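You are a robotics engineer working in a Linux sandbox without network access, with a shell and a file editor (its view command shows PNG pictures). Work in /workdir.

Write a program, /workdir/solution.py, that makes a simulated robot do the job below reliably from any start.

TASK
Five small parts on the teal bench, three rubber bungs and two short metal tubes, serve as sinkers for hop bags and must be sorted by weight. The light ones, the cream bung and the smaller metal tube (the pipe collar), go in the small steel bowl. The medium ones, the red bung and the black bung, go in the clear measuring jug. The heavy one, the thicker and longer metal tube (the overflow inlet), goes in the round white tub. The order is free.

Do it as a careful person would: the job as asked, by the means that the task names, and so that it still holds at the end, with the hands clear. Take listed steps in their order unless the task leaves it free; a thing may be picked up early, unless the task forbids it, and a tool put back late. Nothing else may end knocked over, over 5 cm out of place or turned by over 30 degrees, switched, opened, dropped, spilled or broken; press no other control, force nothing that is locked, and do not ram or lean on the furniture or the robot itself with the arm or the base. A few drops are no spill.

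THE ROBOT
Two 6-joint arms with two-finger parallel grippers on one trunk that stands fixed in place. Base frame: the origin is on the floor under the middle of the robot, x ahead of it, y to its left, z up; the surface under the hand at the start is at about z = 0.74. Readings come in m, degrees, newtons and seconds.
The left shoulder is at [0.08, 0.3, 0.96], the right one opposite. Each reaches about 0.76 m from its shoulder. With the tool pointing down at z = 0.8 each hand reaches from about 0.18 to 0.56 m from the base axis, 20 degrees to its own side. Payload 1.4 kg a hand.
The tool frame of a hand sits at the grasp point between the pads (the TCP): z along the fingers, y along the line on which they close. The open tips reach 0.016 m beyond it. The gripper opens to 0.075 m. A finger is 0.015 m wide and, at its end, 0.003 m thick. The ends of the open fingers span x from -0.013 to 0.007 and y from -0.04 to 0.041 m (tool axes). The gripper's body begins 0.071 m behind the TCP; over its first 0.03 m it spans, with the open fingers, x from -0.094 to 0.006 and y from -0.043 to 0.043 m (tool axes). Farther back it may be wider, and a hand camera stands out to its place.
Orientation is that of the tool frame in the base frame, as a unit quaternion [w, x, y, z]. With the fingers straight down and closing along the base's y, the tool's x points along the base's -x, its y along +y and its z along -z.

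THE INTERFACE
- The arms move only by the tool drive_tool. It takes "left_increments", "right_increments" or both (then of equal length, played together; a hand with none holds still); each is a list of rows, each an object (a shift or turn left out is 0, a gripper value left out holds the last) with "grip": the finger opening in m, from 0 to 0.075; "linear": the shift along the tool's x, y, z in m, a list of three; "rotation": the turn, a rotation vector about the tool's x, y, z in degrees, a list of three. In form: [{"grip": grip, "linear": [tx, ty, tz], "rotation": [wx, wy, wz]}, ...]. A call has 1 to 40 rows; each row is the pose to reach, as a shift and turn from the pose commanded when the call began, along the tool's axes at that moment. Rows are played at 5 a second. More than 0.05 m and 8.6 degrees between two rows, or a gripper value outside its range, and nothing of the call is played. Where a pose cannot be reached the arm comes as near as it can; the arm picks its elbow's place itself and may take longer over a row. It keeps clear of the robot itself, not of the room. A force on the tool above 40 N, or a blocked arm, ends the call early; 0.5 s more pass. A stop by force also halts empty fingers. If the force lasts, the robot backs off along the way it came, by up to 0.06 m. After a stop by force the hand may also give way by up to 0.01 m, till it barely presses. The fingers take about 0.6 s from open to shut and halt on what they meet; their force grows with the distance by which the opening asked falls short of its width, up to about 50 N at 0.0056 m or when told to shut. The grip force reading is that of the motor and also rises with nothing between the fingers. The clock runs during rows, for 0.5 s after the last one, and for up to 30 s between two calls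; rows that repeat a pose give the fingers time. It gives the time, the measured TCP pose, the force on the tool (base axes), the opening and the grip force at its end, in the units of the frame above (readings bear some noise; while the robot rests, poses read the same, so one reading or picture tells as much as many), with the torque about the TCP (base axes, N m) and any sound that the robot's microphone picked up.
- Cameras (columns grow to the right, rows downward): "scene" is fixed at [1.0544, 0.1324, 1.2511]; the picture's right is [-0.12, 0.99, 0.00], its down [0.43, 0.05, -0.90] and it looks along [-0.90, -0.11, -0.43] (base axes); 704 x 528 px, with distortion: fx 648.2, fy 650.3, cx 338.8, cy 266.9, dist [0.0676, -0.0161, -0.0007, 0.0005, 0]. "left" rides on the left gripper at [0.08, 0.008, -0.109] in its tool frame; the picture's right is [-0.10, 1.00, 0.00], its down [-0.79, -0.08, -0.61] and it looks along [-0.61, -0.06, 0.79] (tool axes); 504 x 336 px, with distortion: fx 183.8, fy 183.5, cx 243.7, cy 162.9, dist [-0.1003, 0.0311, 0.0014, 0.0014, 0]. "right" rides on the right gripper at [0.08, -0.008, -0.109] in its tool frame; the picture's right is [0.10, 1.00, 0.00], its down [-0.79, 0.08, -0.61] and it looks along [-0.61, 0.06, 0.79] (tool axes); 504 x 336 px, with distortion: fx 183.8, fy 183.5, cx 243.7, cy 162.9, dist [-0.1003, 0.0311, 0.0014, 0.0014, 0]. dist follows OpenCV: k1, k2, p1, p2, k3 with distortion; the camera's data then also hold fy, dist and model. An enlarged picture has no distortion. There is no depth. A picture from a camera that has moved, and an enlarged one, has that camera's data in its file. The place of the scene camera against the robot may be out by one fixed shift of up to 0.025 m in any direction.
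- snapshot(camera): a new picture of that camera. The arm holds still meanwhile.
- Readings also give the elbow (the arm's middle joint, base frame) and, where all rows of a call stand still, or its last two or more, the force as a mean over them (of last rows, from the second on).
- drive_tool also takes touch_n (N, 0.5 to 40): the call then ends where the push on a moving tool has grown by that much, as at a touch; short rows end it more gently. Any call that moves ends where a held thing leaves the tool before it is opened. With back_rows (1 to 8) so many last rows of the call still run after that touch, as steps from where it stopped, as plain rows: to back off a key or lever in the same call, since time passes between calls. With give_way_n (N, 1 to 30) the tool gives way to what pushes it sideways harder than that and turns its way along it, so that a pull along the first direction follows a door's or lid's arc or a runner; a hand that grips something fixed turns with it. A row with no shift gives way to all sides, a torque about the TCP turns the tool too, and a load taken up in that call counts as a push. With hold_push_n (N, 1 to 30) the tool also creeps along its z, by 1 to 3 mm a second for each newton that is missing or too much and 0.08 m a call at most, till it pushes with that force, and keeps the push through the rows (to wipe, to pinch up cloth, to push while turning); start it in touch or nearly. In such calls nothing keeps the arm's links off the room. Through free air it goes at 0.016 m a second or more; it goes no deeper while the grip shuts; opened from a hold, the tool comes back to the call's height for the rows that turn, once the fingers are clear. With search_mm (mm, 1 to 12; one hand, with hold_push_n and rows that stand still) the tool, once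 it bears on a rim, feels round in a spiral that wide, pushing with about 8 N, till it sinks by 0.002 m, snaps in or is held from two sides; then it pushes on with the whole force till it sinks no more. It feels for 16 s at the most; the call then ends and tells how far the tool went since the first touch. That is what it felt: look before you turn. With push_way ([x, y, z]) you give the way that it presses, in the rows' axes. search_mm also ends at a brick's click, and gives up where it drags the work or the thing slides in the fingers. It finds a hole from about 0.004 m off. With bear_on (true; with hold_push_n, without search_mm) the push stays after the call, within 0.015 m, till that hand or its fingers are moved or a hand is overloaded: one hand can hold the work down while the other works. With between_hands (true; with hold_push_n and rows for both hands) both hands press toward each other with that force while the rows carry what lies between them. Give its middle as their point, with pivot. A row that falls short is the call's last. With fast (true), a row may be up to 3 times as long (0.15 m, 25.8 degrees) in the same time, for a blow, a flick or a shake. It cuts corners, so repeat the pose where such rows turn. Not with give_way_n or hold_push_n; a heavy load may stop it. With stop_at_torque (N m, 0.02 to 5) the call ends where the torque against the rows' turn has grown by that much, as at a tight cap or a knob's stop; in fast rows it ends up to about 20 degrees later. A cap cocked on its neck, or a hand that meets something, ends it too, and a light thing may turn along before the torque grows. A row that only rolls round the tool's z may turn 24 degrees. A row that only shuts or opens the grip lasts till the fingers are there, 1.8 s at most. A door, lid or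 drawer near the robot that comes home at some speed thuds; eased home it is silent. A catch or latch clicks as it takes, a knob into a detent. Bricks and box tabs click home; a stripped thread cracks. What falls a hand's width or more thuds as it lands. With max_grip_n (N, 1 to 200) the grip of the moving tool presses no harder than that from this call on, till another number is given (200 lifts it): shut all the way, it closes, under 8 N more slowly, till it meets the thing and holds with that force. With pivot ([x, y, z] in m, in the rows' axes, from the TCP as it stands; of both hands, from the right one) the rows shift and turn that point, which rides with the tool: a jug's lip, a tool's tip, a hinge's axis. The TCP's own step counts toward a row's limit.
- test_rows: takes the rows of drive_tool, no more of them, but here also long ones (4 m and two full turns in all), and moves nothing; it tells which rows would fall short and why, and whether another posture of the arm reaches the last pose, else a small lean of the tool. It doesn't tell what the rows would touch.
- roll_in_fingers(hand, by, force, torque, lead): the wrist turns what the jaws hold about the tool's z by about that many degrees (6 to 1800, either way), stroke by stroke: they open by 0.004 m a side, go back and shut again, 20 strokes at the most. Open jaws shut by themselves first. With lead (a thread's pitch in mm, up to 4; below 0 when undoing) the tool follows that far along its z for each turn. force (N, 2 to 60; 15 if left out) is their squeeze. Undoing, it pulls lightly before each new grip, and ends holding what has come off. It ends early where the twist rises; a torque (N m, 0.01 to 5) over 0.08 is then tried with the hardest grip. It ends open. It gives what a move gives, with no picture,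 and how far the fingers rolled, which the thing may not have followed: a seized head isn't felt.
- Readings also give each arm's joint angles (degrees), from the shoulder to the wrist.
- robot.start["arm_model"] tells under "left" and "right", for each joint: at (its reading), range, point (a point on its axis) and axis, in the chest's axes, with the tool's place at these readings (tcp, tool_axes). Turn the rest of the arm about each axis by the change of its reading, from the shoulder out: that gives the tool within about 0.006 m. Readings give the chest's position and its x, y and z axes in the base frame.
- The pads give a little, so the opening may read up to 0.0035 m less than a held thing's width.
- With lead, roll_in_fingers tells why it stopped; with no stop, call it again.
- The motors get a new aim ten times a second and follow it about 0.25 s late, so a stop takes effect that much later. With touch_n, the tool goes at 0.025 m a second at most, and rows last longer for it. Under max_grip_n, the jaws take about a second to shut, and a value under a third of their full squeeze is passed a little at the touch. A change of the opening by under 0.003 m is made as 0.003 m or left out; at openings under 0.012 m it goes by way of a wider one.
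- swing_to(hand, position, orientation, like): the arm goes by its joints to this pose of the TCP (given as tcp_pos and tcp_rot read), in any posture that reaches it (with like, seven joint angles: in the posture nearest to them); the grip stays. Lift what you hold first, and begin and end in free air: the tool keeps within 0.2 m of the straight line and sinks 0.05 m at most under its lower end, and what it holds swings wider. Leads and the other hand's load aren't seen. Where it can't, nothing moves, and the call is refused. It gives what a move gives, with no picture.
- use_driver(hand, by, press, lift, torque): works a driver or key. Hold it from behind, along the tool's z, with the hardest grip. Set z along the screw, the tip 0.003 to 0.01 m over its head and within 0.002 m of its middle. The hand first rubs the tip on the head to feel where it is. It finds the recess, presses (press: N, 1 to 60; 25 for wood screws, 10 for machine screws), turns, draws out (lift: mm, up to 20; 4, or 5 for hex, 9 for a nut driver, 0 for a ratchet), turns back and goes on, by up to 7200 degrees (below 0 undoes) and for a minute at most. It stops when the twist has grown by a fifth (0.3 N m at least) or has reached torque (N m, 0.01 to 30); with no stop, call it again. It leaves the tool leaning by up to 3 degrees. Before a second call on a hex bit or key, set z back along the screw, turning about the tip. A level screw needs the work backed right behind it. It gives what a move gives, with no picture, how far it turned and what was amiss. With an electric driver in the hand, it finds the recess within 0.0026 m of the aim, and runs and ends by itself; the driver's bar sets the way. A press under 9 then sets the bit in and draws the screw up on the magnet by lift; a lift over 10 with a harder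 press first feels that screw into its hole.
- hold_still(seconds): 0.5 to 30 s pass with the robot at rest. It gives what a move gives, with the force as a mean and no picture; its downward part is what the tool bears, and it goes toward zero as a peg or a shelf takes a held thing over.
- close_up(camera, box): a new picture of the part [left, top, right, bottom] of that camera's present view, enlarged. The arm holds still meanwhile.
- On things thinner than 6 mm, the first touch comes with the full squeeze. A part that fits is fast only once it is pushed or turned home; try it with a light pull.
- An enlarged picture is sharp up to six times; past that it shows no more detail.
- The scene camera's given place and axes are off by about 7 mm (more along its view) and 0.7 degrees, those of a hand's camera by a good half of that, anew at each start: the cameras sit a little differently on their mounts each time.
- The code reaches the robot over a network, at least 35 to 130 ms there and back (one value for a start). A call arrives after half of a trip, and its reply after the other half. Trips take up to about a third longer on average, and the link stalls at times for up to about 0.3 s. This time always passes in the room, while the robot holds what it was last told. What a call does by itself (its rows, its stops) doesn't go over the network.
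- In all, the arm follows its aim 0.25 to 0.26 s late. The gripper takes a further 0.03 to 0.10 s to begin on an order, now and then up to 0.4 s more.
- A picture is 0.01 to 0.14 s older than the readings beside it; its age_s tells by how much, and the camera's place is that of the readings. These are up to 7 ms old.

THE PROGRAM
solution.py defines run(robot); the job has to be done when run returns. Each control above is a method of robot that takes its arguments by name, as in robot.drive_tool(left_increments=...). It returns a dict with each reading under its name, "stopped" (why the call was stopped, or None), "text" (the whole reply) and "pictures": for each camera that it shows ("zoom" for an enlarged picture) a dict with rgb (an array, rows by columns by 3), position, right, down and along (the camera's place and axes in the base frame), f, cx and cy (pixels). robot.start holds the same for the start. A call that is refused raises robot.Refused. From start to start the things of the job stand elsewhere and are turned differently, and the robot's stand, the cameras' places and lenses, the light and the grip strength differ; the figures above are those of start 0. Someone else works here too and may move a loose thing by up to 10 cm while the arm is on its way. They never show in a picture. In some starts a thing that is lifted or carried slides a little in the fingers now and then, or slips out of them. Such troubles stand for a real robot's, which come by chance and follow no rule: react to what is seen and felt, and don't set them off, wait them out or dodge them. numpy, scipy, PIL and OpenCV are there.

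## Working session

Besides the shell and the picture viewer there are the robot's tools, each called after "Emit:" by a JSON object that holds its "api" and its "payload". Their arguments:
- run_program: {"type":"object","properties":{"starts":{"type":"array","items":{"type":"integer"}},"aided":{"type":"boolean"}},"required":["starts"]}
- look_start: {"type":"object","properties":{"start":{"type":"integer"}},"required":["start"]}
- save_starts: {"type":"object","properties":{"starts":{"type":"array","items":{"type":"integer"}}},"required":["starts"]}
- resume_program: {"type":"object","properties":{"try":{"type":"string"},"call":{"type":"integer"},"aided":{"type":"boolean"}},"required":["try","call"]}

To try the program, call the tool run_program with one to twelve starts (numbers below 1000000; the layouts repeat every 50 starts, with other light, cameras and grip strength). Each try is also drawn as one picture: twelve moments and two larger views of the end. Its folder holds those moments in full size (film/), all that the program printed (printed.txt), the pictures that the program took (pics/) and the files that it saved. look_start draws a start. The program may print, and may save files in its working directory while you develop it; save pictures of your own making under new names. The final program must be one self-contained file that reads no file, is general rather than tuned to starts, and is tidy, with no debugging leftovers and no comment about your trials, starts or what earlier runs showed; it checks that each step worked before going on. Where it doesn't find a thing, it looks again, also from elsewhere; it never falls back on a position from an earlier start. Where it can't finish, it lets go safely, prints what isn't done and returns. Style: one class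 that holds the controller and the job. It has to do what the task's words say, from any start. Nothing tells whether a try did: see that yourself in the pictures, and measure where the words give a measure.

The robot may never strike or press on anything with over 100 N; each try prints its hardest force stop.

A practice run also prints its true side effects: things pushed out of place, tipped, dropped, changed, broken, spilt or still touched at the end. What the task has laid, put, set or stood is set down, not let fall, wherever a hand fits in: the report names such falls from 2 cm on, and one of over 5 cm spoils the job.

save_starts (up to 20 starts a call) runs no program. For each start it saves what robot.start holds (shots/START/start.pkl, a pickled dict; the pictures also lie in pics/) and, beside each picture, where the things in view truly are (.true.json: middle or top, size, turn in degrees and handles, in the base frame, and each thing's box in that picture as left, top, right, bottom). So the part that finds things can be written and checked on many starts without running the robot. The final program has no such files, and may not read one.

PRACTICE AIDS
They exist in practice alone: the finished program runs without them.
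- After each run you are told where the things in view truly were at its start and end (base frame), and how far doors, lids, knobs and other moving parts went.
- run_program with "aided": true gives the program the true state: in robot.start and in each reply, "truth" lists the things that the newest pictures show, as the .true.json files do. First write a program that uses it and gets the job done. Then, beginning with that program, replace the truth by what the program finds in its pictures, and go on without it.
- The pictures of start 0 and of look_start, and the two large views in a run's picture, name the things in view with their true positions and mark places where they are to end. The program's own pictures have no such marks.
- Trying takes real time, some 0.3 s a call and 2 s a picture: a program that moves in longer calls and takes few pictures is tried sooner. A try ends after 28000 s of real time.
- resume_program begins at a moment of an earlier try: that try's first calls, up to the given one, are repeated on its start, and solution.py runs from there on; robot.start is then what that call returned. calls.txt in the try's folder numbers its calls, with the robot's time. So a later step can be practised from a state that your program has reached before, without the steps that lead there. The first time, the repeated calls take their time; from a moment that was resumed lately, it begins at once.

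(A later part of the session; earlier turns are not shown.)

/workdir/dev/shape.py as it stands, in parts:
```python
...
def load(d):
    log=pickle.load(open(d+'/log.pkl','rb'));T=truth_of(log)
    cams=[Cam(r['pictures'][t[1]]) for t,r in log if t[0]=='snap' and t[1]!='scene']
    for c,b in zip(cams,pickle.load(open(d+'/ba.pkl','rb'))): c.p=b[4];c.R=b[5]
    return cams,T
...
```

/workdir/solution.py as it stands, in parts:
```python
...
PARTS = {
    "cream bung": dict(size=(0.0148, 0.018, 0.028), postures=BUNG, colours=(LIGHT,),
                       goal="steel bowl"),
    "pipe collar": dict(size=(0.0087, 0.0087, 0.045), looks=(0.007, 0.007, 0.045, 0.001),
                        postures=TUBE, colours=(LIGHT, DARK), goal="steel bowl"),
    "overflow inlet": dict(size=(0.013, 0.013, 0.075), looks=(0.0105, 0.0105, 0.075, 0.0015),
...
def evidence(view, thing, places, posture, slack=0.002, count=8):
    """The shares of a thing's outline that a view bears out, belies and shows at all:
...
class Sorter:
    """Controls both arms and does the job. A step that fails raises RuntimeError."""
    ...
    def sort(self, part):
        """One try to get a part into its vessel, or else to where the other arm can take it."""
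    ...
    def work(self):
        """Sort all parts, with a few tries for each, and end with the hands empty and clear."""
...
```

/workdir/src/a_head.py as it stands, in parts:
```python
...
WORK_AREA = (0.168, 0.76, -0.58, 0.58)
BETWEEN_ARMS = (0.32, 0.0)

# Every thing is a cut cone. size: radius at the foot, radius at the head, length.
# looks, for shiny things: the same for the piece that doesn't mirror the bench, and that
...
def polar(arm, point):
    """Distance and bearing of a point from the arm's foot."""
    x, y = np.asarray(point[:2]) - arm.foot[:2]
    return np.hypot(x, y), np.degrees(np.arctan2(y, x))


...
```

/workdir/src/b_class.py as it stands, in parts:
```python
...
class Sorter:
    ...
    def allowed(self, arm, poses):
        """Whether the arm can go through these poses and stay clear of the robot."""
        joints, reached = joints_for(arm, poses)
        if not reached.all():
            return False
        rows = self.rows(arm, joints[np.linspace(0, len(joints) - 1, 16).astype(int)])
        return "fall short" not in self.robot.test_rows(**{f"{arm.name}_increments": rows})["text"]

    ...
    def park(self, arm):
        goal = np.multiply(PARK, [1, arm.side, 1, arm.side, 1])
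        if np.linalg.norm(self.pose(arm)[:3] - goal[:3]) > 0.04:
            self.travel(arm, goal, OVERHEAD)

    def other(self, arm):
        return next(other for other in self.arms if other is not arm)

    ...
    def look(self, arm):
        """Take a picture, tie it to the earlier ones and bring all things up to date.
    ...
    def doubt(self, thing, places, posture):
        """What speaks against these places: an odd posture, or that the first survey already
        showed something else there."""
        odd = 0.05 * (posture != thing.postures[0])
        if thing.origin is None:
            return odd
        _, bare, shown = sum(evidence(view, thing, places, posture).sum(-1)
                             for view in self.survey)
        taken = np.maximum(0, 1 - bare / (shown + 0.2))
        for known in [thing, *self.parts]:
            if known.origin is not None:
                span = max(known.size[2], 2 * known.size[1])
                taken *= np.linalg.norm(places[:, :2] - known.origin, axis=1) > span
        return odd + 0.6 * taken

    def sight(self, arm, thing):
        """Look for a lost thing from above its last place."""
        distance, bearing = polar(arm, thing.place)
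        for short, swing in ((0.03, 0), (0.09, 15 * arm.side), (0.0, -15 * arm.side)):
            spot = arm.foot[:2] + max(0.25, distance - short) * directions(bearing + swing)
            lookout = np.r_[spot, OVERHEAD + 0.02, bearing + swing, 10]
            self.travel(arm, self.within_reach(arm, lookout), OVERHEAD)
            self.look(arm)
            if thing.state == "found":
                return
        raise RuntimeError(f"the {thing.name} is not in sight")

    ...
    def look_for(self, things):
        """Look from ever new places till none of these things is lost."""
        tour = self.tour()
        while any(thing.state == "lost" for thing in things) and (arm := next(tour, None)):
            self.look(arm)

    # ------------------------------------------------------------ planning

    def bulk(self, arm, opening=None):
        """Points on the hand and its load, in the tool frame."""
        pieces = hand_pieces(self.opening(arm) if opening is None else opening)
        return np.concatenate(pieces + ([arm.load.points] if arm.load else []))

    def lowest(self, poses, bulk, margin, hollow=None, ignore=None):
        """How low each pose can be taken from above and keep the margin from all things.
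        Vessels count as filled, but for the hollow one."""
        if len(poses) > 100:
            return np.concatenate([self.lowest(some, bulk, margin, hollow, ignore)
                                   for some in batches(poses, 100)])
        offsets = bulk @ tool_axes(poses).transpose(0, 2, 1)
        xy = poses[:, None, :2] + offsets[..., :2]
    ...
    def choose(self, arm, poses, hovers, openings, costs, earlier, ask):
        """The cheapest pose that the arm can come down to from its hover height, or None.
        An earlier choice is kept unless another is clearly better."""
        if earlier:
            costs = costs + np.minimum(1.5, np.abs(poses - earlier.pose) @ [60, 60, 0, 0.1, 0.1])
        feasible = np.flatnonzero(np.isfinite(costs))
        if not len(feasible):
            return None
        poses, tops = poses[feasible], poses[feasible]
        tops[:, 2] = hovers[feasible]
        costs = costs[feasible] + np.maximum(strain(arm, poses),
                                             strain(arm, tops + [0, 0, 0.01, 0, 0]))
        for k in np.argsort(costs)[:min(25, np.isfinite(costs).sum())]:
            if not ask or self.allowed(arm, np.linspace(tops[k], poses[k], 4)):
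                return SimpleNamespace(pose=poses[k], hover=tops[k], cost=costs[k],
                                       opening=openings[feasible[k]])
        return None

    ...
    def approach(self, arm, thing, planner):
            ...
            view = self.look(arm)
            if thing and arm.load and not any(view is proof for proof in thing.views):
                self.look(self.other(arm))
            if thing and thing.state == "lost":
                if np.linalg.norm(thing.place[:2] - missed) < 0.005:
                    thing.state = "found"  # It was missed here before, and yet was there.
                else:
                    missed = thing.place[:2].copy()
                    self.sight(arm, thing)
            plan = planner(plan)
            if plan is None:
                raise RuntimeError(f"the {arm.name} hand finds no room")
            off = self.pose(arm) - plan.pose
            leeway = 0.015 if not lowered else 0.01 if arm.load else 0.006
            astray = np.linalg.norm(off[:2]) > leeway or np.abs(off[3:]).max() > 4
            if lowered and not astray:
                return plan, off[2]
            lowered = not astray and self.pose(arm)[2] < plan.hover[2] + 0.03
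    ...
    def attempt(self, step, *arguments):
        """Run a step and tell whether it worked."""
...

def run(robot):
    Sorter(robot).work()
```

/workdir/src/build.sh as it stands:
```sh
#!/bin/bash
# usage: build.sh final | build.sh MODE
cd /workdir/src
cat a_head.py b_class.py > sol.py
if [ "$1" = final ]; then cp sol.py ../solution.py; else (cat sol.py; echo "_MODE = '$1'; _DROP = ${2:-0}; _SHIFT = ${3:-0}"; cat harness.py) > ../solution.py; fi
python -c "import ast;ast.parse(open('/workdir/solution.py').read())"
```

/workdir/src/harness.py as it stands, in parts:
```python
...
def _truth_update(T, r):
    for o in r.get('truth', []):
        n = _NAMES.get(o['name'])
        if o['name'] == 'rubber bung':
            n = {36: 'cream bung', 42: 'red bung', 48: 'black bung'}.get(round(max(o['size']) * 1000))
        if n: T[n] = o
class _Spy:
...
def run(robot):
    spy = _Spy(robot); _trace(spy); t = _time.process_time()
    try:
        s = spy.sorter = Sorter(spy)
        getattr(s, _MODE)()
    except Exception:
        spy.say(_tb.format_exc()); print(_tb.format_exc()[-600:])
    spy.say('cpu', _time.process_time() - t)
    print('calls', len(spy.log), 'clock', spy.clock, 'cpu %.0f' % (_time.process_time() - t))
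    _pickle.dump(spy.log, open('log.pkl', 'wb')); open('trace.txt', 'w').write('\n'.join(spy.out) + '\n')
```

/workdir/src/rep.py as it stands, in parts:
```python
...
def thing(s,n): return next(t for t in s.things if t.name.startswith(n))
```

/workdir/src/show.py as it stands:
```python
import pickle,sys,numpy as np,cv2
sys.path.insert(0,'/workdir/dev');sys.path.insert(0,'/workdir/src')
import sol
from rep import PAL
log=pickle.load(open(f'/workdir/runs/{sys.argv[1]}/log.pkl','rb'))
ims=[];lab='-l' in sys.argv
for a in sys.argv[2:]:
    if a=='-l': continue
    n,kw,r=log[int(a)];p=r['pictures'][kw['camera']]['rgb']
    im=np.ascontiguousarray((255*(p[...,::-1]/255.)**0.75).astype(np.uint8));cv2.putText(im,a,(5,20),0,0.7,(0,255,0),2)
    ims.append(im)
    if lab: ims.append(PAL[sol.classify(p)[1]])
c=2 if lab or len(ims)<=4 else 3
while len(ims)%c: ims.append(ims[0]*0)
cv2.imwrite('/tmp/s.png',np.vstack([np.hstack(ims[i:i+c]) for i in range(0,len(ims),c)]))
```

```bash
cd /workdir; grep -n -B7 -A5 "fell short" runs/020_start158/trace.txt | cut -c1-190; grep -A45 "INJECTED DROP red" runs/020_start156/trace.txt | grep -E "DROP|in hand|None" | cut -c1-130; echo; grep -A45 "INJECTED DROP black" runs/020_start121/trace.txt | grep -E "None" | cut -c1-130
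```

```text
132-[228 t= 254.6] search overflow inlet views 1 within 0.15 score 0.05 [ 0.488 -0.045 47.562] lying (0.1s)
133-[229 t= 256.2] choose_arm === black bung [0.233 0.098 0.   ] upright left pitch 15 (0.5s)
134-[232 t= 262.4] grip 0.075 -> 0.075 0.0N (0.0s)
135-[235 t= 266.9] look l [  0.232   0.101   0.931 -74.942  19.774] stray 0.5mm 0.08 tied | white*+1,-2 steel.+0,+0 measu*+1,-2 black*+1,-2 red*+1,-0 (0.5s)
136-[236 t= 266.9] plan_grasp [  0.233   0.099   0.762 -75.     20.   ] hover 0.842 open 0.072 cost 0.5 (0.2s)
137-[239 t= 269.8] look l [  0.233   0.097   0.845 -75.068  20.54 ] stray 0.5mm 0.12 tied | white.+1,-2 steel.+0,+0 measu.+1,-2 black*+1,-2 red*+0,-0 (0.5s)
138-[240 t= 269.8] plan_grasp [  0.234   0.099   0.762 -75.     20.   ] hover 0.842 open 0.072 cost 0.5 (0.2s)
139:[247 t= 277.2] !! sort RuntimeError('the left arm fell short')
140-[248 t= 279.4] choose_arm === black bung [0.234 0.098 0.   ] upright left pitch 15 (0.4s)
141-[250 t= 282.1] grip 0.075 -> 0.075 0.1N (0.0s)
142-[253 t= 284.0] look l [  0.232   0.1     0.929 -74.923  19.619] stray 0.1mm 0.09 tied | white*+1,-3 steel.+0,+0 measu*+1,-2 black*+1,-2 red*+1,-0 (0.5s)
143-[254 t= 284.0] plan_grasp [  0.234   0.099   0.762 -75.     20.   ] hover 0.842 open 0.072 cost 0.5 (0.2s)
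144-[257 t= 286.9] look l [  0.238   0.095   0.849 -74.783  20.936] stray 0.7mm 0.15 tied | white.+1,-3 steel.+0,+0 measu.+1,-2 black*+1,-3 red*+1,-1 (0.5s)
[294 t= 338.5]    INJECTED DROP red bung [0.4078, 0.0136, 0.9423] None ['heard: thud']
[295 t= 345.0]       in hand red bung [-52.  15. 211.] w 0.0 [0.524, -0.02, 0.754] 0
[304 t= 355.8] search red bung views 3 within None score 0.18 [  0.777  -0.375 352.96 ] lying (0.2s)
[307 t= 360.4] search red bung views 4 within None score -0.20 [ 0.526 -0.023  0.   ] upright (0.2s)
[310 t= 365.5] search red bung views 5 within None score 0.22 [  0.777  -0.375 356.744] lying (0.3s)
[313 t= 371.0] search red bung views 6 within None score -0.17 [ 0.526 -0.022  0.   ] upright (0.3s)
[318 t= 379.8] search red bung views 6 within None score -0.17 [ 0.526 -0.022  0.   ] upright (0.3s)
[321 t= 383.6] search red bung views 6 within None score -0.18 [ 0.526 -0.022  0.   ] upright (0.3s)
[324 t= 387.7] search red bung views 6 within None score -0.17 [ 0.526 -0.022  0.   ] upright (0.4s)
[327 t= 392.6] search red bung views 6 within None score -0.16 [ 0.527 -0.02   0.   ] upright (0.4s)
[330 t= 398.0] search red bung views 6 within None score -0.16 [ 0.527 -0.02   0.   ] upright (0.4s)
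[333 t= 403.3] search red bung views 6 within None score -0.17 [ 0.527 -0.019  0.   ] upright (0.4s)
[336 t= 408.3] search red bung views 6 within None score -0.17 [ 0.527 -0.019  0.   ] upright (0.3s)
[339 t= 412.1] search red bung views 6 within None score -0.17 [ 0.527 -0.019  0.   ] upright (0.4s)
[342 t= 416.2] search red bung views 6 within None score -0.17 [ 0.527 -0.019  0.   ] upright (0.4s)

[193 t= 229.4]    INJECTED DROP black bung [0.4905, 0.0911, 0.9486] None ['heard: thud']
[203 t= 248.3] search black bung views 3 within None score -0.02 [ 0.526 -0.068  0.   ] upright (1.1s)
[206 t= 254.0] search black bung views 4 within None score 0.33 [ 0.231 -0.13   0.   ] upright (1.4s)
[209 t= 260.2] search black bung views 5 within None score 0.07 [ 0.526 -0.067  0.   ] upright (1.7s)
[212 t= 266.9] search black bung views 6 within None score 0.12 [ 0.526 -0.067  0.   ] upright (2.1s)
[217 t= 277.7] search black bung views 6 within None score 0.06 [ 0.525 -0.066  0.   ] upright (2.0s)
[220 t= 283.4] search black bung views 6 within None score 0.01 [ 0.525 -0.066  0.   ] upright (1.8s)
[223 t= 289.1] search black bung views 6 within None score 0.03 [ 0.525 -0.065  0.   ] upright (2.3s)
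[226 t= 296.0] search black bung views 6 within None score 0.05 [ 0.525 -0.064  0.   ] upright (2.1s)
[229 t= 303.0] search black bung views 6 within None score 0.05 [ 0.525 -0.064  0.   ] upright (2.2s)
[232 t= 310.2] search black bung views 6 within None score 0.08 [ 0.525 -0.064  0.   ] upright (2.0s)
[235 t= 316.8] search black bung views 6 within None score 0.09 [ 0.525 -0.064  0.   ] upright (2.3s)
```

```bash
cd /workdir; export OMP_NUM_THREADS=1 OPENBLAS_NUM_THREADS=1; python - <<'EOF'
import pickle
log=pickle.load(open('runs/020_start158/log.pkl','rb'))
for i in (245,246,247):
    n,k,r=log[i];print(i,n,len(k['left_increments']),k['left_increments'][-1],r['left_tcp_pos'],r['left_joint angles']);print('   ',[l for l in r['text'].split('\n') if 'reach' in l or 'short' in l])
EOF
sed -n 145,152p runs/020_start158/trace.txt | cut -c1-150; src/build.sh work 0 0
```

```text
245 drive_tool 2 {'linear': [0.004196002746348405, -0.0008866073769863247, 0.011135108796731831], 'rotation': [-0.010135216643469776, 0.253321630934935, -0.034650967831558646]} [0.2355, 0.0944, 0.7882] [49.4, 9.3, 0.0, 143.9, 7.2, 83.5, -24.8]
    []
246 drive_tool 2 {'linear': [0.003971745303164512, -0.0007872523483434472, 0.011216940241581297], 'rotation': [-0.036735178420854386, 0.2590871820223336, -0.19301898981629628]} [0.2357, 0.0936, 0.7763] [49.5, 12.1, 0.0, 144.5, 3.8, 83.6, -24.8]
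    []
247 drive_tool 2 {'linear': [0.0042096832994802415, -0.0008261455129493343, 0.010107077081451935], 'rotation': [-0.01612077747172105, 0.09866190983308619, -0.20077803315806067]} [0.2337, 0.0951, 0.7685] [49.6, 13.9, 0.0, 145.0, 2.1, 83.6, -24.5]
    ["left hand out of reach, approached as far as the arm can: row 1 (row 1: the arm would meet the robot's body; short by 0.004 m and 0.0 degrees)"]
[258 t= 286.9] plan_grasp [  0.234   0.099   0.762 -75.     20.   ] hover 0.842 open 0.072 cost 0.5 (0.2s)
[266 t= 295.3] descend off [ 0.5 -0.5  0.7  0.  -0. ] F [-0.8, -0.1, 2.1] elbow 144.8 (0.1s)
[267 t= 295.3] look l [  0.234   0.098   0.763 -74.987  20.003] stray 0.6mm 0.16 tied | white.+1,-3 steel.+0,+0 measu.+1,-2 black*+1,-2 red.+1,-1 (0.4
[268 t= 295.3] plan_grasp [  0.234   0.099   0.762 -75.     20.   ] hover 0.842 open 0.072 cost 0.5 (0.2s)
[269 t= 298.6] grip 0.000 -> 0.0421 26.0N (0.0s)
[270 t= 300.2]       in hand black bung [3. 1. 0.] w 0.0421 [0.231, 0.104, 0.788] 1
[271 t= 300.2] look l [  0.23    0.103   0.796 -75.1    19.241] stray 0.7mm 0.10 tied | white.+1,-3 steel.+0,+0 measu.+1,-2 red*+0,-2 (0.5s)
[272 t= 300.2] look r [ 0.29  -0.42   0.96   4.909 10.552] stray 0.7mm 0.05 tied | white*+1,-2 steel.+0,+0 measu.+1,-2 red*+1,-2 (0.8s)
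```

Emit:
{"api": "run_program", "payload": {"starts": [121], "aided": true}}

```text
start 121: the program ran to its end; ended at 355 s after 286 calls; force stops 0; side effects: none; picture: runs/021_start121/film.png
truly, at the start (base frame, m): pipe collar middle [0.36, 0.22, 0.749], turned -90.0 degrees; weighing bowl middle [0.539, 0.279, 0.763], turned -172.0 degrees; rubber bung middle [0.42, 0.222, 0.754], turned 34.0 degrees; rubber bung middle [0.251, -0.011, 0.754], turned -160.0 degrees; measuring jug middle [0.574, 0.049, 0.812], turned 75.0 degrees; rubber bung middle [0.382, 0.144, 0.754], turned -20.0 degrees; overflow inlet middle [0.35, -0.19, 0.753], turned -90.0 degrees; grist tub middle [0.52, -0.155, 0.783], turned -81.0 degrees; yeast glass middle [0.645, -0.36, 0.79], turned -90.0 degrees; teaspoon middle [0.52, -0.52, 0.747], turned -85.0 degrees; lid middle [0.675, -0.16, 0.829], turned -83.0 degrees; hop jar middle [0.675, -0.16, 0.786], turned -83.0 degrees; crown cap middle [0.69, -0.49, 0.743], turned -90.0 degrees; crown cap middle [0.69, -0.55, 0.743], turned -90.0 degrees; grain scoop middle [0.715, 0.08, 0.761], turned -87.0 degrees; lid middle [0.6, -0.69, 0.859], turned -102.0 degrees
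truly, at the end (base frame, m): pipe collar middle [0.537, 0.296, 0.756], turned -92.0 degrees; weighing bowl middle [0.539, 0.279, 0.763], turned -173.0 degrees; rubber bung middle [0.537, 0.262, 0.761], turned 49.0 degrees; measuring jug middle [0.576, 0.048, 0.812], turned 75.0 degrees; overflow inlet middle [0.521, -0.156, 0.757], turned -75.0 degrees; grist tub middle [0.52, -0.155, 0.783], turned -81.0 degrees; teaspoon middle [0.52, -0.52, 0.747], turned -85.0 degrees; middle bench drawer middle [0.4, -0.24, 0.628], slid to 0.0 (shut 0.0, open 0.34); yeast glass middle [0.645, -0.36, 0.79], turned -90.0 degrees; lid middle [0.6, -0.69, 0.859], turned -102.0 degrees; malt jar middle [0.6, -0.69, 0.801], turned -102.0 degrees
truly, parts that move: kitchen scale tare button slides from 0 (shut) to 2 (open) mm: -0 at the start, -0 to -0 on the way, -0 at the end; middle bench drawer slides from 0 (shut) to 340 (open) mm: 0 at the start, 0 to 0 on the way, 0 at the end
calls 287 clock 354.5 cpu 71
```

```bash
cd /workdir; export OMP_NUM_THREADS=1 OPENBLAS_NUM_THREADS=1; cat > /tmp/ghost.py <<'EOF'
"""Replay logs; at each search for a part that isn't 'found', also score with another doubt."""
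import sys,pickle,numpy as np
for run in sys.argv[1:]:
    src=open(f'/workdir/runs/{run}/solution.py').read().split("\n_MODE = ")[0]
    g={};exec(src,g);evidence=g['evidence'];Sorter=g['Sorter']
    log=pickle.load(open(f'/workdir/runs/{run}/log.pkl','rb'));T={}
    N={'pipe collar':'pipe collar','overflow inlet':'overflow inlet'}
    class Stop(BaseException): pass
    class R:
        class Refused(Exception): pass
        def __init__(s): s.i=0;s.start=log[0][2]
        def __getattr__(s,name):
            def call(**kw):
                s.i+=1
                if s.i>(345 if '156' in run else 250 if '121' in run else 999): raise Stop
                n,k,r=log[s.i];assert n==name,(s.i,n,name)
                for o in r.get('truth',[]):
                    n={36:'cream bung',42:'red bung',48:'black bung'}.get(round(max(o['size'])*1000)) if o['name']=='rubber bung' else N.get(o['name'])
                    if n: T[n]=np.array(o['centre'][:2])
                return r
            return call
    def doubt(self,thing,places,posture):
        odd=0.05*(posture!=thing.postures[0])
        if thing.origin is None: return odd
        borne,bare,_=sum(evidence(view,thing,places,posture).sum(-1) for view in self.survey)
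        taken=(borne+0.2)/(borne+bare+0.2)
        for known in [thing,*self.parts]:
            if known.origin is not None:
                span=max(known.size[2],2*known.size[1])
                taken*=np.linalg.norm(places[:,:2]-known.origin,axis=1)>span
        return odd+0.6*taken
    old_doubt,old_search=Sorter.doubt,Sorter.search;res=[]
    def search(self,thing,views,within):
        a=old_search(self,thing,views,within)
        if thing.origin is not None and thing.colours and thing.state!='found':
            Sorter.doubt=doubt;b=old_search(self,thing,views,within);Sorter.doubt=old_doubt
            real=lambda r: thing.state=='lost' and np.linalg.norm(r[1][:2]-T[thing.name])<0.012
            res.append((run,self.robot.i,thing.name,thing.state,len(views),within,a[0],real(a),b[0],real(b),b[1]))
        return a
    Sorter.search=search
    import io,contextlib
    try:
        with contextlib.redirect_stdout(io.StringIO()): Sorter(R()).work()
    except Stop: pass
    pickle.dump(res,open(f'/tmp/gh_{run}.pkl','wb'))
EOF
(cd runs; ls -d 020_*) | xargs -n 1 -P 2 python /tmp/ghost.py; python - <<'EOF'
import glob,pickle,numpy as np
np.set_printoptions(suppress=True,precision=3)
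R=[r for f in sorted(glob.glob('/tmp/gh_*.pkl')) for r in pickle.load(open(f,'rb'))]
print(len(R))
print('ghosts old',np.sort([r[6] for r in R if not r[7]])[-8:],'new',np.sort([r[8] for r in R if not r[9]])[-8:])
for r in R:
    if not r[9] and r[8]>0.35: print('G',r[0][4:],*r[1:6],'%.2f %.2f'%(r[6],r[8]),r[10])
for r in R:
    if r[9] and (abs(r[8]-r[6])>0.1 or r[8]<0.45): print('R',r[0][4:],*r[1:6],'%.2f %.2f'%(r[6],r[8]))
EOF
```

```text
163
ghosts old [0.22  0.222 0.267 0.303 0.304 0.324 0.332 0.349] new [0.256 0.269 0.274 0.28  0.294 0.295 0.31  0.311]
R start121 209 black bung lost 5 None 0.07 0.33
R start121 212 black bung lost 6 None 0.12 0.38
R start121 217 black bung lost 6 None 0.06 0.31
R start121 220 black bung lost 6 None 0.01 0.25
R start121 223 black bung lost 6 None 0.03 0.28
R start121 226 black bung lost 6 None 0.05 0.28
R start121 229 black bung lost 6 None 0.05 0.28
R start121 232 black bung lost 6 None 0.08 0.31
R start121 235 black bung lost 6 None 0.09 0.33
R start121 238 black bung lost 6 None 0.08 0.32
R start121 241 black bung lost 6 None 0.08 0.31
R start121 244 black bung lost 6 None 0.08 0.32
R start121 247 black bung lost 6 None 0.08 0.32
R start121 250 black bung lost 6 None 0.08 0.32
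R start127 238 black bung lost 4 None 0.18 0.35
R start127 241 black bung lost 5 None 0.18 0.35
R start127 244 black bung lost 6 None 0.30 0.47
R start127 249 black bung lost 6 None 0.37 0.55
R start127 252 black bung lost 6 None 0.52 0.70
R start156 307 red bung lost 4 0.12 -0.20 0.12
R start156 307 red bung lost 4 None -0.20 0.12
R start156 310 red bung lost 5 0.12 -0.20 0.12
R start156 310 red bung lost 5 None 0.22 0.12
R start156 313 red bung lost 6 0.12 -0.17 0.16
R start156 313 red bung lost 6 None -0.17 0.16
R start156 318 red bung lost 6 0.12 -0.17 0.16
R start156 318 red bung lost 6 None -0.17 0.16
R start156 321 red bung lost 6 0.12 -0.18 0.15
R start156 321 red bung lost 6 None -0.18 0.15
R start156 324 red bung lost 6 0.12 -0.17 0.15
R start156 324 red bung lost 6 None -0.17 0.15
R start156 327 red bung lost 6 0.12 -0.16 0.18
R start156 327 red bung lost 6 None -0.16 0.18
R start156 330 red bung lost 6 0.12 -0.16 0.18
R start156 330 red bung lost 6 None -0.16 0.18
R start156 333 red bung lost 6 0.12 -0.17 0.15
R start156 333 red bung lost 6 None -0.17 0.15
R start156 336 red bung lost 6 0.12 -0.17 0.15
R start156 336 red bung lost 6 None -0.17 0.15
R start156 339 red bung lost 6 0.12 -0.17 0.15
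R start156 339 red bung lost 6 None -0.17 0.15
R start156 342 red bung lost 6 0.12 -0.17 0.15
R start156 342 red bung lost 6 None -0.17 0.15
R start156 345 red bung lost 6 0.12 -0.15 0.17
R start156 345 red bung lost 6 None -0.15 0.17
```

```bash
cd /workdir/src; python - <<'EOF'
def sub(path, pairs):
    s = open(path).read()
    for old, new in pairs:
        assert s.count(old) == 1, (path, s.count(old), old)
        s = s.replace(old, new)
    open(path, 'w').write(s)
sub('b_class.py', [
('''        _, bare, shown = sum(evidence(view, thing, places, posture).sum(-1)
                             for view in self.survey)
        taken = np.maximum(0, 1 - bare / (shown + 0.2))
''', '''        borne, bare, _ = sum(evidence(view, thing, places, posture).sum(-1)
                             for view in self.survey)
        taken = (borne + 0.2) / (borne + bare + 0.2)
'''),
('''    def sight(self, arm, thing):
        """Look for a lost thing from above its last place."""
        distance, bearing = polar(arm, thing.place)
''', '''    def sight(self, arm, thing, place):
        """Look for a lost thing from above this place."""
        distance, bearing = polar(arm, place)
'''),
('''                    self.sight(arm, thing)
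''', '''                    self.sight(arm, thing, missed)
'''),
('''        """Look from ever new places till none of these things is lost."""
        tour = self.tour()
        while any(thing.state == "lost" for thing in things) and (arm := next(tour, None)):
            self.look(arm)
''', '''        """Look from ever new places till none of these things is lost."""
        tour = self.tour()
        while any(thing.state == "lost" for thing in things) and (arm := next(tour, None)):
            self.look(arm)
        for thing in things:
            if thing.state == "lost":
                self.follow_hunch(thing)

    def follow_hunch(self, thing):
        """Look down on the likeliest place of a thing that the lookouts show only in part."""
        within = None if thing.place is None else 0.25
        score, place, _ = self.search(thing, thing.views or self.survey, within)
        if score > 0:
            arm = min(self.arms, key=lambda arm: polar(arm, place)[0])
            if polar(arm, place)[0] < WORKING_REACH:
                self.park(self.other(arm))
                thing.views = []
                self.attempt(self.sight, arm, thing, place)
'''),
('''        for k in np.argsort(costs)[:min(25, np.isfinite(costs).sum())]:
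            if not ask or self.allowed(arm, np.linspace(tops[k], poses[k], 4)):
''', '''        # Room to spare toward the robot's body is worth a little extra cost.
        tries = sorted((costs[k] - 400 * spare, k, spare)
                       for k, spare in product(np.flatnonzero(np.isfinite(costs)), (0.006, 0)))
        for _, k, spare in tries[:60]:
            way_down = np.linspace(tops[k], poses[k] - [spare, 0, spare, 0, 0], 4)
            if not ask or self.allowed(arm, way_down):
'''),
])
sub('a_head.py', [('''BETWEEN_ARMS = (0.32, 0.0)
''', '''BETWEEN_ARMS = (0.32, 0.0)
WORKING_REACH = 0.6
''')])
sub('harness.py', [('''def run(robot):
    spy = _Spy(robot);''', '''class _Past:
    def __init__(s, robot, run, upto):
        s.robot = robot; s.Refused = robot.Refused; s.log = _pickle.load(open(f'/workdir/runs/{run}/log.pkl', 'rb'))[:upto + 1]; s.start = s.log[0][2]; s.i = 1
    def __getattr__(s, name):
        def call(**kw):
            while name != 'test_rows' and s.i < len(s.log) and s.log[s.i][0] == 'test_rows': s.i += 1
            if s.i >= len(s.log): return getattr(s.robot, name)(**kw)
            n, k, r = s.log[s.i]
            if name == 'test_rows' and n != name: return {'text': ''}
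            assert n == name, (s.i, n, name)
            s.i += 1
            return r
        return call
def run(robot):
    if _PAST: robot = _Past(robot, *_PAST)
    spy = _Spy(robot);''')])
sub('build.sh', [('_SHIFT = ${3:-0}"', '_SHIFT = ${3:-0}; _PAST = ${4:-None}"')])
EOF
./build.sh work 0 0 "('020_start156',295)"; grep -n "^_MODE" ../solution.py; grep -c INJECTED ../runs/020_start156/trace.txt; sed -n 295,300p ../runs/020_start156/calls.txt | cut -c1-100;  sed -n 193,197p ../runs/020_start121/calls.txt | cut -c1-100
```

```text
1297:_MODE = 'work'; _DROP = 0; _SHIFT = 0; _PAST = ('020_start156',295)
3
295 338.5 s drive_tool
296 338.6 s test_rows
297 342.0 s drive_tool
298 345.0 s drive_tool
299 345.1 s test_rows
300 348.5 s drive_tool
193 231.6 s test_rows
194 234.4 s drive_tool
195 237.8 s drive_tool
196 238.0 s test_rows
197 241.0 s drive_tool
```

Emit:
{"api": "resume_program", "payload": {"try": "runs/020_start156", "call": 298, "aided": true}}

```text
start 156: the program ran to its end; ended at 345 s after 0 calls; force stops 0; side effects: none; picture: runs/022_start156/film.png
truly, at the start (base frame, m): pipe collar middle [0.31, 0.27, 0.749], turned -90.0 degrees; weighing bowl middle [0.408, 0.407, 0.763], turned -96.0 degrees; rubber bung middle [0.274, 0.115, 0.754], turned -37.0 degrees; rubber bung middle [0.19, -0.084, 0.754], turned 100.0 degrees; measuring jug middle [0.488, 0.082, 0.812], turned -18.0 degrees; rubber bung middle [0.307, -0.049, 0.754], turned 54.0 degrees; overflow inlet middle [0.3, -0.14, 0.753], turned -90.0 degrees; grist tub middle [0.471, -0.114, 0.783], turned 17.0 degrees; yeast glass middle [0.595, -0.31, 0.79], turned -90.0 degrees; teaspoon middle [0.47, -0.47, 0.747], turned -85.0 degrees; lid middle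 [0.625, -0.11, 0.829], turned -83.0 degrees; crown cap middle [0.64, -0.44, 0.743], turned -90.0 degrees; hop jar middle [0.625, -0.11, 0.786], turned -83.0 degrees; grain scoop middle [0.665, 0.13, 0.761], turned -87.0 degrees; lid middle [0.55, -0.64, 0.859], turned -102.0 degrees; malt jar middle [0.55, -0.64, 0.801], turned -102.0 degrees
truly, at the end (base frame, m): pipe collar middle [0.419, 0.389, 0.756], turned -60.0 degrees; weighing bowl middle [0.408, 0.407, 0.763], turned -96.0 degrees; rubber bung middle [0.404, 0.423, 0.761], turned 23.0 degrees; rubber bung middle [0.524, -0.02, 0.754], turned 89.0 degrees; measuring jug middle [0.487, 0.082, 0.812], turned -18.0 degrees; rubber bung middle [0.485, 0.079, 0.758], turned 73.0 degrees; overflow inlet middle [0.46, -0.126, 0.757], turned -60.0 degrees; grist tub middle [0.471, -0.115, 0.783], turned 17.0 degrees; lid middle [0.625, -0.11, 0.829], turned -83.0 degrees; teaspoon middle [0.47, -0.47, 0.747], turned -85.0 degrees; hop jar middle [0.625, -0.11, 0.786], turned -83.0 degrees; grain scoop middle [0.665, 0.13, 0.761], turned -87.0 degrees; lid middle [0.55, -0.64, 0.859], turned -102.0 degrees; yeast glass middle [0.595, -0.31, 0.79], turned -90.0 degrees; malt jar middle [0.55, -0.64, 0.801], turned -102.0 degrees; kitchen scale tare button middle [0.714, -0.125, 0.759], slid to -0.0 (shut 0.0, open 0.002)
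truly, parts that move: kitchen scale tare button slides from 0 (shut) to 2 (open) mm: -0 at the start, -0 to -0 on the way, -0 at the end
 "solution.py", line 684, in new_view
    picture = picture or self.steady_picture(arm)
                         ~~~~~~~~~~~~~~~~~~~^^^^^
  File "solution.py", line 675, in steady_picture
    picture = self.robot.snapshot(camera=arm.name)["pictures"][arm.name]
              ~~~~~~~~~~~~~~~~~~~^^^^^^^^^^^^^^^^^
  File "solution.py", line 1334, in call
    r = getattr(s.robot, name)(**kw); s.log.append((name, kw, r)); s.clock = r.get('clock', s.clock)
  File "solution.py", line 1415, in call
    assert n == name, (s.i, n, name)
           ^^^^^^^^^
AssertionError: (70, 'drive_tool', 'snapshot')

calls 71 clock 92.6 cpu 19
```

```bash
cd /workdir; grep -E "^\[ (6[3-9]|7[0-3]) " runs/020_start156/trace.txt | cut -c1-170; echo; grep -E "^\[ (6[3-9]|7[0-3]) " runs/022_start156/trace.txt | cut -c1-170; sed -n 60,72p runs/020_start156/calls.txt | tr '\n' ';'
```

```text
[ 63 t=  81.3] plan_release [ 0.403  0.423  0.776 15.    10.   ] hover 0.845 open 0.044 cost 77.0 (1.3s)
[ 67 t=  89.7] look l [ 0.404  0.418  0.851 14.47  10.815] stray 0.7mm 0.12 tied | white.+3,-1 steel*+0,+1 measu.+2,-1 black.+0,-1 red.-1,-3 overf.+0,-1 pipe.+1,+2 (0.4s)
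[ 68 t=  89.7] plan_release [ 0.403  0.423  0.776 15.    10.   ] hover 0.845 open 0.044 cost 77.0 (1.4s)

[ 63 t=  81.3] plan_release [ 0.411  0.392  0.776 15.    10.   ] hover 0.845 open 0.044 cost 77.0 (1.5s)
[ 67 t=  89.7] look l [ 0.404  0.418  0.851 14.47  10.815] stray 0.7mm 0.12 tied | white.+3,-1 steel*+0,+1 measu.+2,-1 black.+0,-1 red.-1,-3 overf.+0,-1 pipe.+1,+2 (0.4s)
[ 68 t=  89.7] plan_release [ 0.411  0.392  0.776 15.    10.   ] hover 0.845 open 0.044 cost 77.0 (1.5s)
[ 70 t=  92.6] !! sort AssertionError((70, 'drive_tool', 'snapshot'))
[ 70 t=  92.6] Traceback (most recent call last):
[ 70 t=  92.6] cpu 19.329808985
60 81.3 s drive_tool;61 81.4 s snapshot;62 82.0 s snapshot;63 83.9 s test_rows;64 85.0 s drive_tool;65 85.1 s test_rows;66 89.7 s drive_tool;67 89.8 s snapshot;68 91.6 s test_rows;69 92.6 s drive_tool;70 93.6 s drive_tool;71 94.5 s drive_tool;72 95.5 s drive_tool;
```

```bash
cd /workdir/src; python - <<'EOF'
s=open('harness.py').read()
i=s.index('class _Past:');j=s.index('    spy = _Spy(robot);')
s=s[:i]+'''def _past(spy, run, upto):
    g = {}; exec(open(f'/workdir/runs/{run}/solution.py').read().split("\\n_MODE = ")[0], g)
    log = _pickle.load(open(f'/workdir/runs/{run}/log.pkl', 'rb'))[:upto + 1]
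    class Stop(BaseException): pass
    class R:
        Refused = spy.Refused; start = log[0][2]; i = 0
        def __getattr__(s, name):
            def call(**kw):
                s.i += 1
                if s.i > upto: raise Stop
                assert log[s.i][0] == name; _truth_update(spy.T, log[s.i][2])
                return log[s.i][2]
            return call
    old = g['Sorter'](R())
    try: old.work()
    except Stop: pass
    new = Sorter.__new__(Sorter); new.__dict__.update(old.__dict__); new.robot = spy; new.calibrate = lambda: None
    for p in new.parts: p.postures = PARTS[p.name]['postures']
    return new
def run(robot):
'''+s[j:]
s=s.replace("s = spy.sorter = Sorter(spy)","s = spy.sorter = _past(spy, *_PAST) if _PAST else Sorter(spy)")
open('harness.py','w').write(s)
EOF
./build.sh work 0 0 "('020_start156',295)"
```

```text
(no output)
```

Emit:
{"api": "resume_program", "payload": {"try": "runs/020_start156", "call": 298, "aided": true}}

```text
start 156: the program ran to its end; ended at 1092 s after 441 calls; force stops 0; side effects: none; picture: runs/023_start156/film.png
truly, at the start (base frame, m): pipe collar middle [0.31, 0.27, 0.749], turned -90.0 degrees; weighing bowl middle [0.408, 0.407, 0.763], turned -96.0 degrees; rubber bung middle [0.274, 0.115, 0.754], turned -37.0 degrees; rubber bung middle [0.19, -0.084, 0.754], turned 100.0 degrees; measuring jug middle [0.488, 0.082, 0.812], turned -18.0 degrees; rubber bung middle [0.307, -0.049, 0.754], turned 54.0 degrees; overflow inlet middle [0.3, -0.14, 0.753], turned -90.0 degrees; grist tub middle [0.471, -0.114, 0.783], turned 17.0 degrees; yeast glass middle [0.595, -0.31, 0.79], turned -90.0 degrees; teaspoon middle [0.47, -0.47, 0.747], turned -85.0 degrees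; lid middle [0.625, -0.11, 0.829], turned -83.0 degrees; crown cap middle [0.64, -0.44, 0.743], turned -90.0 degrees; hop jar middle [0.625, -0.11, 0.786], turned -83.0 degrees; grain scoop middle [0.665, 0.13, 0.761], turned -87.0 degrees; lid middle [0.55, -0.64, 0.859], turned -102.0 degrees; malt jar middle [0.55, -0.64, 0.801], turned -102.0 degrees
truly, at the end (base frame, m): pipe collar middle [0.419, 0.389, 0.756], turned -60.0 degrees; weighing bowl middle [0.408, 0.407, 0.763], turned -96.0 degrees; rubber bung middle [0.404, 0.423, 0.761], turned 23.0 degrees; rubber bung middle [0.524, -0.02, 0.754], turned 89.0 degrees; measuring jug middle [0.487, 0.082, 0.812], turned -18.0 degrees; rubber bung middle [0.485, 0.079, 0.758], turned 73.0 degrees; overflow inlet middle [0.46, -0.126, 0.757], turned -60.0 degrees; grist tub middle [0.471, -0.115, 0.783], turned 17.0 degrees; teaspoon middle [0.47, -0.47, 0.747], turned -85.0 degrees; lid middle [0.55, -0.64, 0.859], turned -102.0 degrees; yeast glass middle [0.595, -0.31, 0.79], turned -90.0 degrees; malt jar middle [0.55, -0.64, 0.801], turned -102.0 degrees; crown cap middle [0.64, -0.44, 0.743], turned -90.0 degrees
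truly, parts that move: kitchen scale tare button slides from 0 (shut) to 2 (open) mm: -0 at the start, -0 to -0 on the way, -0 at the end
Setback: the pipe collar slipped out of the fingers.
Setback: the black bung slipped out of the fingers.
Setback: the red bung slipped out of the fingers.
Setback: the red bung is not in sight.
Setback: the red bung is nowhere to be seen.
Setback: the red bung is not in sight.
Setback: the red bung is nowhere to be seen.
Setback: the red bung is not in sight.
Setback: the red bung is nowhere to be seen.
Setback: the red bung is not in sight.
Setback: the red bung is nowhere to be seen.
Setback: the red bung is not in sight.
Setback: the red bung is nowhere to be seen.
Setback: the red bung is not in sight.
Setback: the red bung is nowhere to be seen.
Setback: the red bung is not in sight.
Setback: the red bung is nowhere to be seen.
Setback: the red bung is not in sight.
Setback: the red bung is nowhere to be seen.
Setback: the red bung is not in sight.
Setback: the red bung is nowhere to be seen.
Not done: the red bung is not in the measuring jug.
calls 442 clock 1092.0 cpu 220
```

```bash
cd /workdir; grep -vE "within 0.12 score (-|0.[0-2])" runs/023_start156/trace.txt | sed -n '22,62p' | cut -c1-165; src/build.sh work 0 0 "('020_start121',194)"
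```

```text
[ 38 t= 432.7] look r [  0.336  -0.2     0.967 -44.76    4.066] stray 0.7mm 0.24 tied | white*+2,-2 steel.+1,+1 measu*+3,-1 red? (1.2s)
[ 38 t= 432.7] search red bung views 6 within 0.25 score 0.16 [ 0.527 -0.019  0.   ] upright (0.2s)
[ 41 t= 438.9] search red bung views 1 within 0.12 score 0.38 [ 0.526 -0.02   0.   ] upright (0.1s)
[ 41 t= 438.9] look r [ 0.507 -0.042  0.96  29.227 23.148] stray 0.8mm 0.22 tied | white.+2,-2 steel*+1,+1 measu*+3,-1 red? (0.5s)
[ 44 t= 441.7] look r [ 0.497 -0.17   0.942 17.025  8.624] stray 1.4mm 0.10 tied | white*+2,-2 steel.+1,+1 measu*+3,-0 red? (0.6s)
[ 47 t= 445.7] search red bung views 3 within None score 0.28 [ 0.526 -0.02   0.   ] upright (0.3s)
[ 47 t= 445.7] look r [ 0.442  0.09   0.959 45.812 29.136] stray 1.0mm 0.20 tied | white.+2,-2 steel*+1,+1 measu*+3,-0 red? (0.9s)
[ 47 t= 445.7] !! sort RuntimeError('the red bung is nowhere to be seen')
[ 50 t= 451.1] search red bung views 4 within None score 0.17 [ 0.526 -0.02   0.   ] upright (0.3s)
[ 50 t= 451.1] look r [ 0.36  -0.298  0.947  0.334 -0.319] stray 1.1mm 0.22 tied | white*+3,-1 steel.+1,+1 measu*+3,+1 red? (1.2s)
[ 53 t= 454.8] search red bung views 5 within None score 0.15 [ 0.526 -0.02   0.   ] upright (0.4s)
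[ 53 t= 454.8] look r [  0.496  -0.302   0.973 -14.941  27.266] stray 0.1mm 0.10 tied | white*+2,-1 steel.+1,+1 measu.+3,+1 red? (1.1s)
[ 56 t= 459.0] search red bung views 6 within None score 0.15 [ 0.526 -0.02   0.   ] upright (0.5s)
[ 56 t= 459.0] look r [ 0.472 -0.103  0.97  28.698 29.608] stray 0.6mm 0.24 tied | white*+3,-1 steel.+1,+1 measu*+3,+1 red? (1.2s)
[ 59 t= 463.9] search red bung views 6 within None score 0.14 [ 0.527 -0.02   0.   ] upright (0.5s)
[ 59 t= 463.9] look r [ 0.301 -0.019  0.96  85.424  5.761] stray 0.4mm 0.14 tied | white*+2,-1 steel.+1,+1 measu*+3,+1 red? (1.2s)
[ 62 t= 469.2] search red bung views 6 within None score 0.16 [ 0.527 -0.02   0.   ] upright (0.4s)
[ 62 t= 469.2] look r [ 0.271 -0.06   0.946 21.146 -5.384] stray 0.8mm 0.26 tied | white*+2,-1 steel*+1,+1 measu.+3,+1 red? (1.4s)
[ 65 t= 474.8] search red bung views 6 within None score 0.17 [ 0.527 -0.019  0.   ] upright (0.4s)
[ 65 t= 474.8] look r [  0.335  -0.2     0.967 -44.925   4.156] stray 0.5mm 0.21 tied | white*+3,-1 steel.+1,+1 measu*+3,+1 red? (1.3s)
[ 70 t= 483.4] search red bung views 6 within None score 0.17 [ 0.527 -0.019  0.   ] upright (0.3s)
[ 70 t= 483.4] look l [ 0.358  0.3    0.952 -0.221  0.633] stray 1.2mm 0.22 tied | white*+3,-2 steel*+1,+1 measu*+3,-0 red? (1.3s)
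[ 73 t= 487.2] search red bung views 6 within None score 0.19 [ 0.527 -0.019  0.   ] upright (0.3s)
[ 73 t= 487.2] look l [ 0.499  0.299  0.97  14.567 26.86 ] stray 0.2mm 0.16 tied | white.+3,-2 steel*+1,+1 measu*+2,-0 red? (1.1s)
[ 76 t= 491.5] search red bung views 6 within None score 0.13 [ 0.527 -0.02   0.   ] upright (0.3s)
[ 76 t= 491.5] look l [  0.472   0.102   0.97  -29.024  29.739] stray 0.4mm 0.12 tied | white*+2,-2 steel.+1,+1 measu*+3,-1 red? (0.9s)
[ 79 t= 496.3] search red bung views 6 within None score 0.10 [ 0.527 -0.022  0.   ] upright (0.3s)
[ 79 t= 496.3] look l [  0.302   0.018   0.96  -84.923   5.992] stray 0.4mm 0.16 tied | white*+2,-3 steel.+1,+1 measu*+3,-1 red? (1.1s)
[ 82 t= 501.5] search red bung views 6 within None score 0.10 [ 0.527 -0.022  0.   ] upright (0.3s)
[ 82 t= 501.5] look l [  0.27    0.061   0.946 -21.387  -5.691] stray 1.1mm 0.31 tied | white.+2,-3 steel*+1,+1 measu*+3,-1 red? (1.3s)
[ 85 t= 506.9] search red bung views 6 within None score 0.13 [ 0.526 -0.023  0.   ] upright (0.3s)
[ 85 t= 506.9] look l [ 0.335  0.199  0.968 45.073  3.974] stray 0.7mm 0.23 tied | white*+2,-3 steel*+1,+1 measu*+3,-1 red? (1.2s)
[ 85 t= 506.9] search red bung views 6 within 0.25 score 0.13 [ 0.526 -0.023  0.   ] upright (0.3s)
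[ 90 t= 518.3] search red bung views 1 within 0.12 score 0.36 [ 0.526 -0.02   0.   ] upright (0.1s)
[ 90 t= 518.3] look r [ 0.499 -0.039  0.959 30.734 22.958] stray 0.2mm 0.13 tied | white.+2,-3 steel*+1,+1 measu*+3,-1 red? (0.5s)
[ 93 t= 521.2] look r [ 0.496 -0.173  0.942 16.23   9.282] stray 1.4mm 0.19 tied | white*+2,-4 steel.+1,+1 measu*+3,-1 red? (0.6s)
[ 96 t= 524.9] search red bung views 3 within 0.12 score 0.31 [ 0.526 -0.02   0.   ] upright (0.1s)
[ 96 t= 524.9] search red bung views 3 within None score 0.31 [ 0.526 -0.02   0.   ] upright (0.2s)
[ 96 t= 524.9] look r [ 0.44   0.085  0.956 45.129 28.271] stray 0.9mm 0.25 tied | white.+2,-4 steel*+1,+1 measu*+3,-1 red? (0.8s)
[ 96 t= 524.9] !! sort RuntimeError('the red bung is nowhere to be seen')
[ 99 t= 530.1] search red bung views 4 within None score 0.20 [ 0.526 -0.02   0.   ] upright (0.3s)
```

Emit:
{"api": "resume_program", "payload": {"try": "runs/020_start121", "call": 195, "aided": true}}

```text
start 121: the program ran to its end; ended at 1243 s after 485 calls; force stops 0; side effects: jug was pushed out of place; picture: runs/024_start121/film.png
truly, at the start (base frame, m): pipe collar middle [0.36, 0.22, 0.749], turned -90.0 degrees; weighing bowl middle [0.539, 0.279, 0.763], turned -172.0 degrees; rubber bung middle [0.42, 0.222, 0.754], turned 34.0 degrees; rubber bung middle [0.251, -0.011, 0.754], turned -160.0 degrees; measuring jug middle [0.574, 0.049, 0.812], turned 75.0 degrees; rubber bung middle [0.382, 0.144, 0.754], turned -20.0 degrees; overflow inlet middle [0.35, -0.19, 0.753], turned -90.0 degrees; grist tub middle [0.52, -0.155, 0.783], turned -81.0 degrees; yeast glass middle [0.645, -0.36, 0.79], turned -90.0 degrees; teaspoon middle [0.52, -0.52, 0.747], turned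 -85.0 degrees; lid middle [0.675, -0.16, 0.829], turned -83.0 degrees; hop jar middle [0.675, -0.16, 0.786], turned -83.0 degrees; crown cap middle [0.69, -0.49, 0.743], turned -90.0 degrees; crown cap middle [0.69, -0.55, 0.743], turned -90.0 degrees; grain scoop middle [0.715, 0.08, 0.761], turned -87.0 degrees; lid middle [0.6, -0.69, 0.859], turned -102.0 degrees
truly, at the end (base frame, m): pipe collar middle [0.537, 0.295, 0.756], turned -92.0 degrees; weighing bowl middle [0.539, 0.279, 0.763], turned -173.0 degrees; rubber bung middle [0.536, 0.262, 0.761], turned 49.0 degrees; measuring jug middle [0.611, 0.104, 0.812], turned 74.0 degrees; rubber bung middle [0.524, -0.066, 0.758], turned -53.0 degrees; overflow inlet middle [0.521, -0.159, 0.757], turned -75.0 degrees; grist tub middle [0.52, -0.158, 0.783], turned -81.0 degrees; teaspoon middle [0.52, -0.52, 0.747], turned -85.0 degrees; yeast glass middle [0.645, -0.36, 0.79], turned -90.0 degrees; lid middle [0.6, -0.69, 0.859], turned -102.0 degrees; malt jar middle [0.6, -0.69, 0.801], turned -102.0 degrees
truly, parts that move: kitchen scale tare button slides from 0 (shut) to 2 (open) mm: -0 at the start, -0 to -0 on the way, -0 at the end
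Setback: the black bung slipped out of the fingers.
Setback: the black bung is not in sight.
Setback: the black bung is nowhere to be seen.
Setback: the black bung is not in sight.
Setback: the black bung is nowhere to be seen.
Setback: the black bung is not in sight.
Setback: the black bung is nowhere to be seen.
Setback: the black bung is not in sight.
Setback: the black bung is nowhere to be seen.
Setback: the black bung is not in sight.
Setback: the black bung is nowhere to be seen.
Setback: the black bung is not in sight.
Setback: the black bung is nowhere to be seen.
Setback: the black bung is not in sight.
Setback: the black bung is nowhere to be seen.
Setback: the black bung is not in sight.
Setback: the black bung is nowhere to be seen.
Setback: the black bung is not in sight.
Setback: the black bung is nowhere to be seen.
Not done: the black bung is not in the measuring jug.
calls 486 clock 1242.5 cpu 402
```

```bash
cd /workdir; export OMP_NUM_THREADS=1 OPENBLAS_NUM_THREADS=1; grep -E "search black bung views [123] " runs/024_start121/trace.txt | sed -n 5,12p | cut -c1-120; python src/show.py 023_start156 41 47 -l; cp /tmp/s.png /tmp/s1.png; I=$(grep -A1 "within 0.25" runs/024_start121/trace.txt | sed -n 2p | cut -c2-4); python src/show.py 024_start121 $I -l; python -c "
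import cv2,numpy as np
cv2.imwrite('/tmp/s.png',np.vstack([cv2.imread('/tmp/s1.png'),cv2.imread('/tmp/s.png')]))"
```

```text
[ 41 t= 347.8] search black bung views 1 within 0.12 score -inf [0.493 0.085 0.408] upright (0.0s)
[ 44 t= 350.9] search black bung views 2 within 0.12 score -inf [0.493 0.085 0.408] upright (0.0s)
[ 47 t= 355.0] search black bung views 3 within 0.12 score -inf [0.493 0.085 0.408] upright (0.0s)
[ 47 t= 355.0] search black bung views 3 within None score 0.34 [ 0.524 -0.065  0.   ] upright (1.2s)
[ 90 t= 450.6] search black bung views 1 within 0.12 score -inf [0.493 0.085 0.408] upright (0.0s)
[ 93 t= 453.6] search black bung views 2 within 0.12 score -inf [0.493 0.085 0.408] upright (0.0s)
[ 96 t= 457.8] search black bung views 3 within 0.12 score -inf [0.493 0.085 0.408] upright (0.0s)
[ 96 t= 457.8] search black bung views 3 within None score 0.33 [ 0.524 -0.064  0.   ] upright (1.2s)
```

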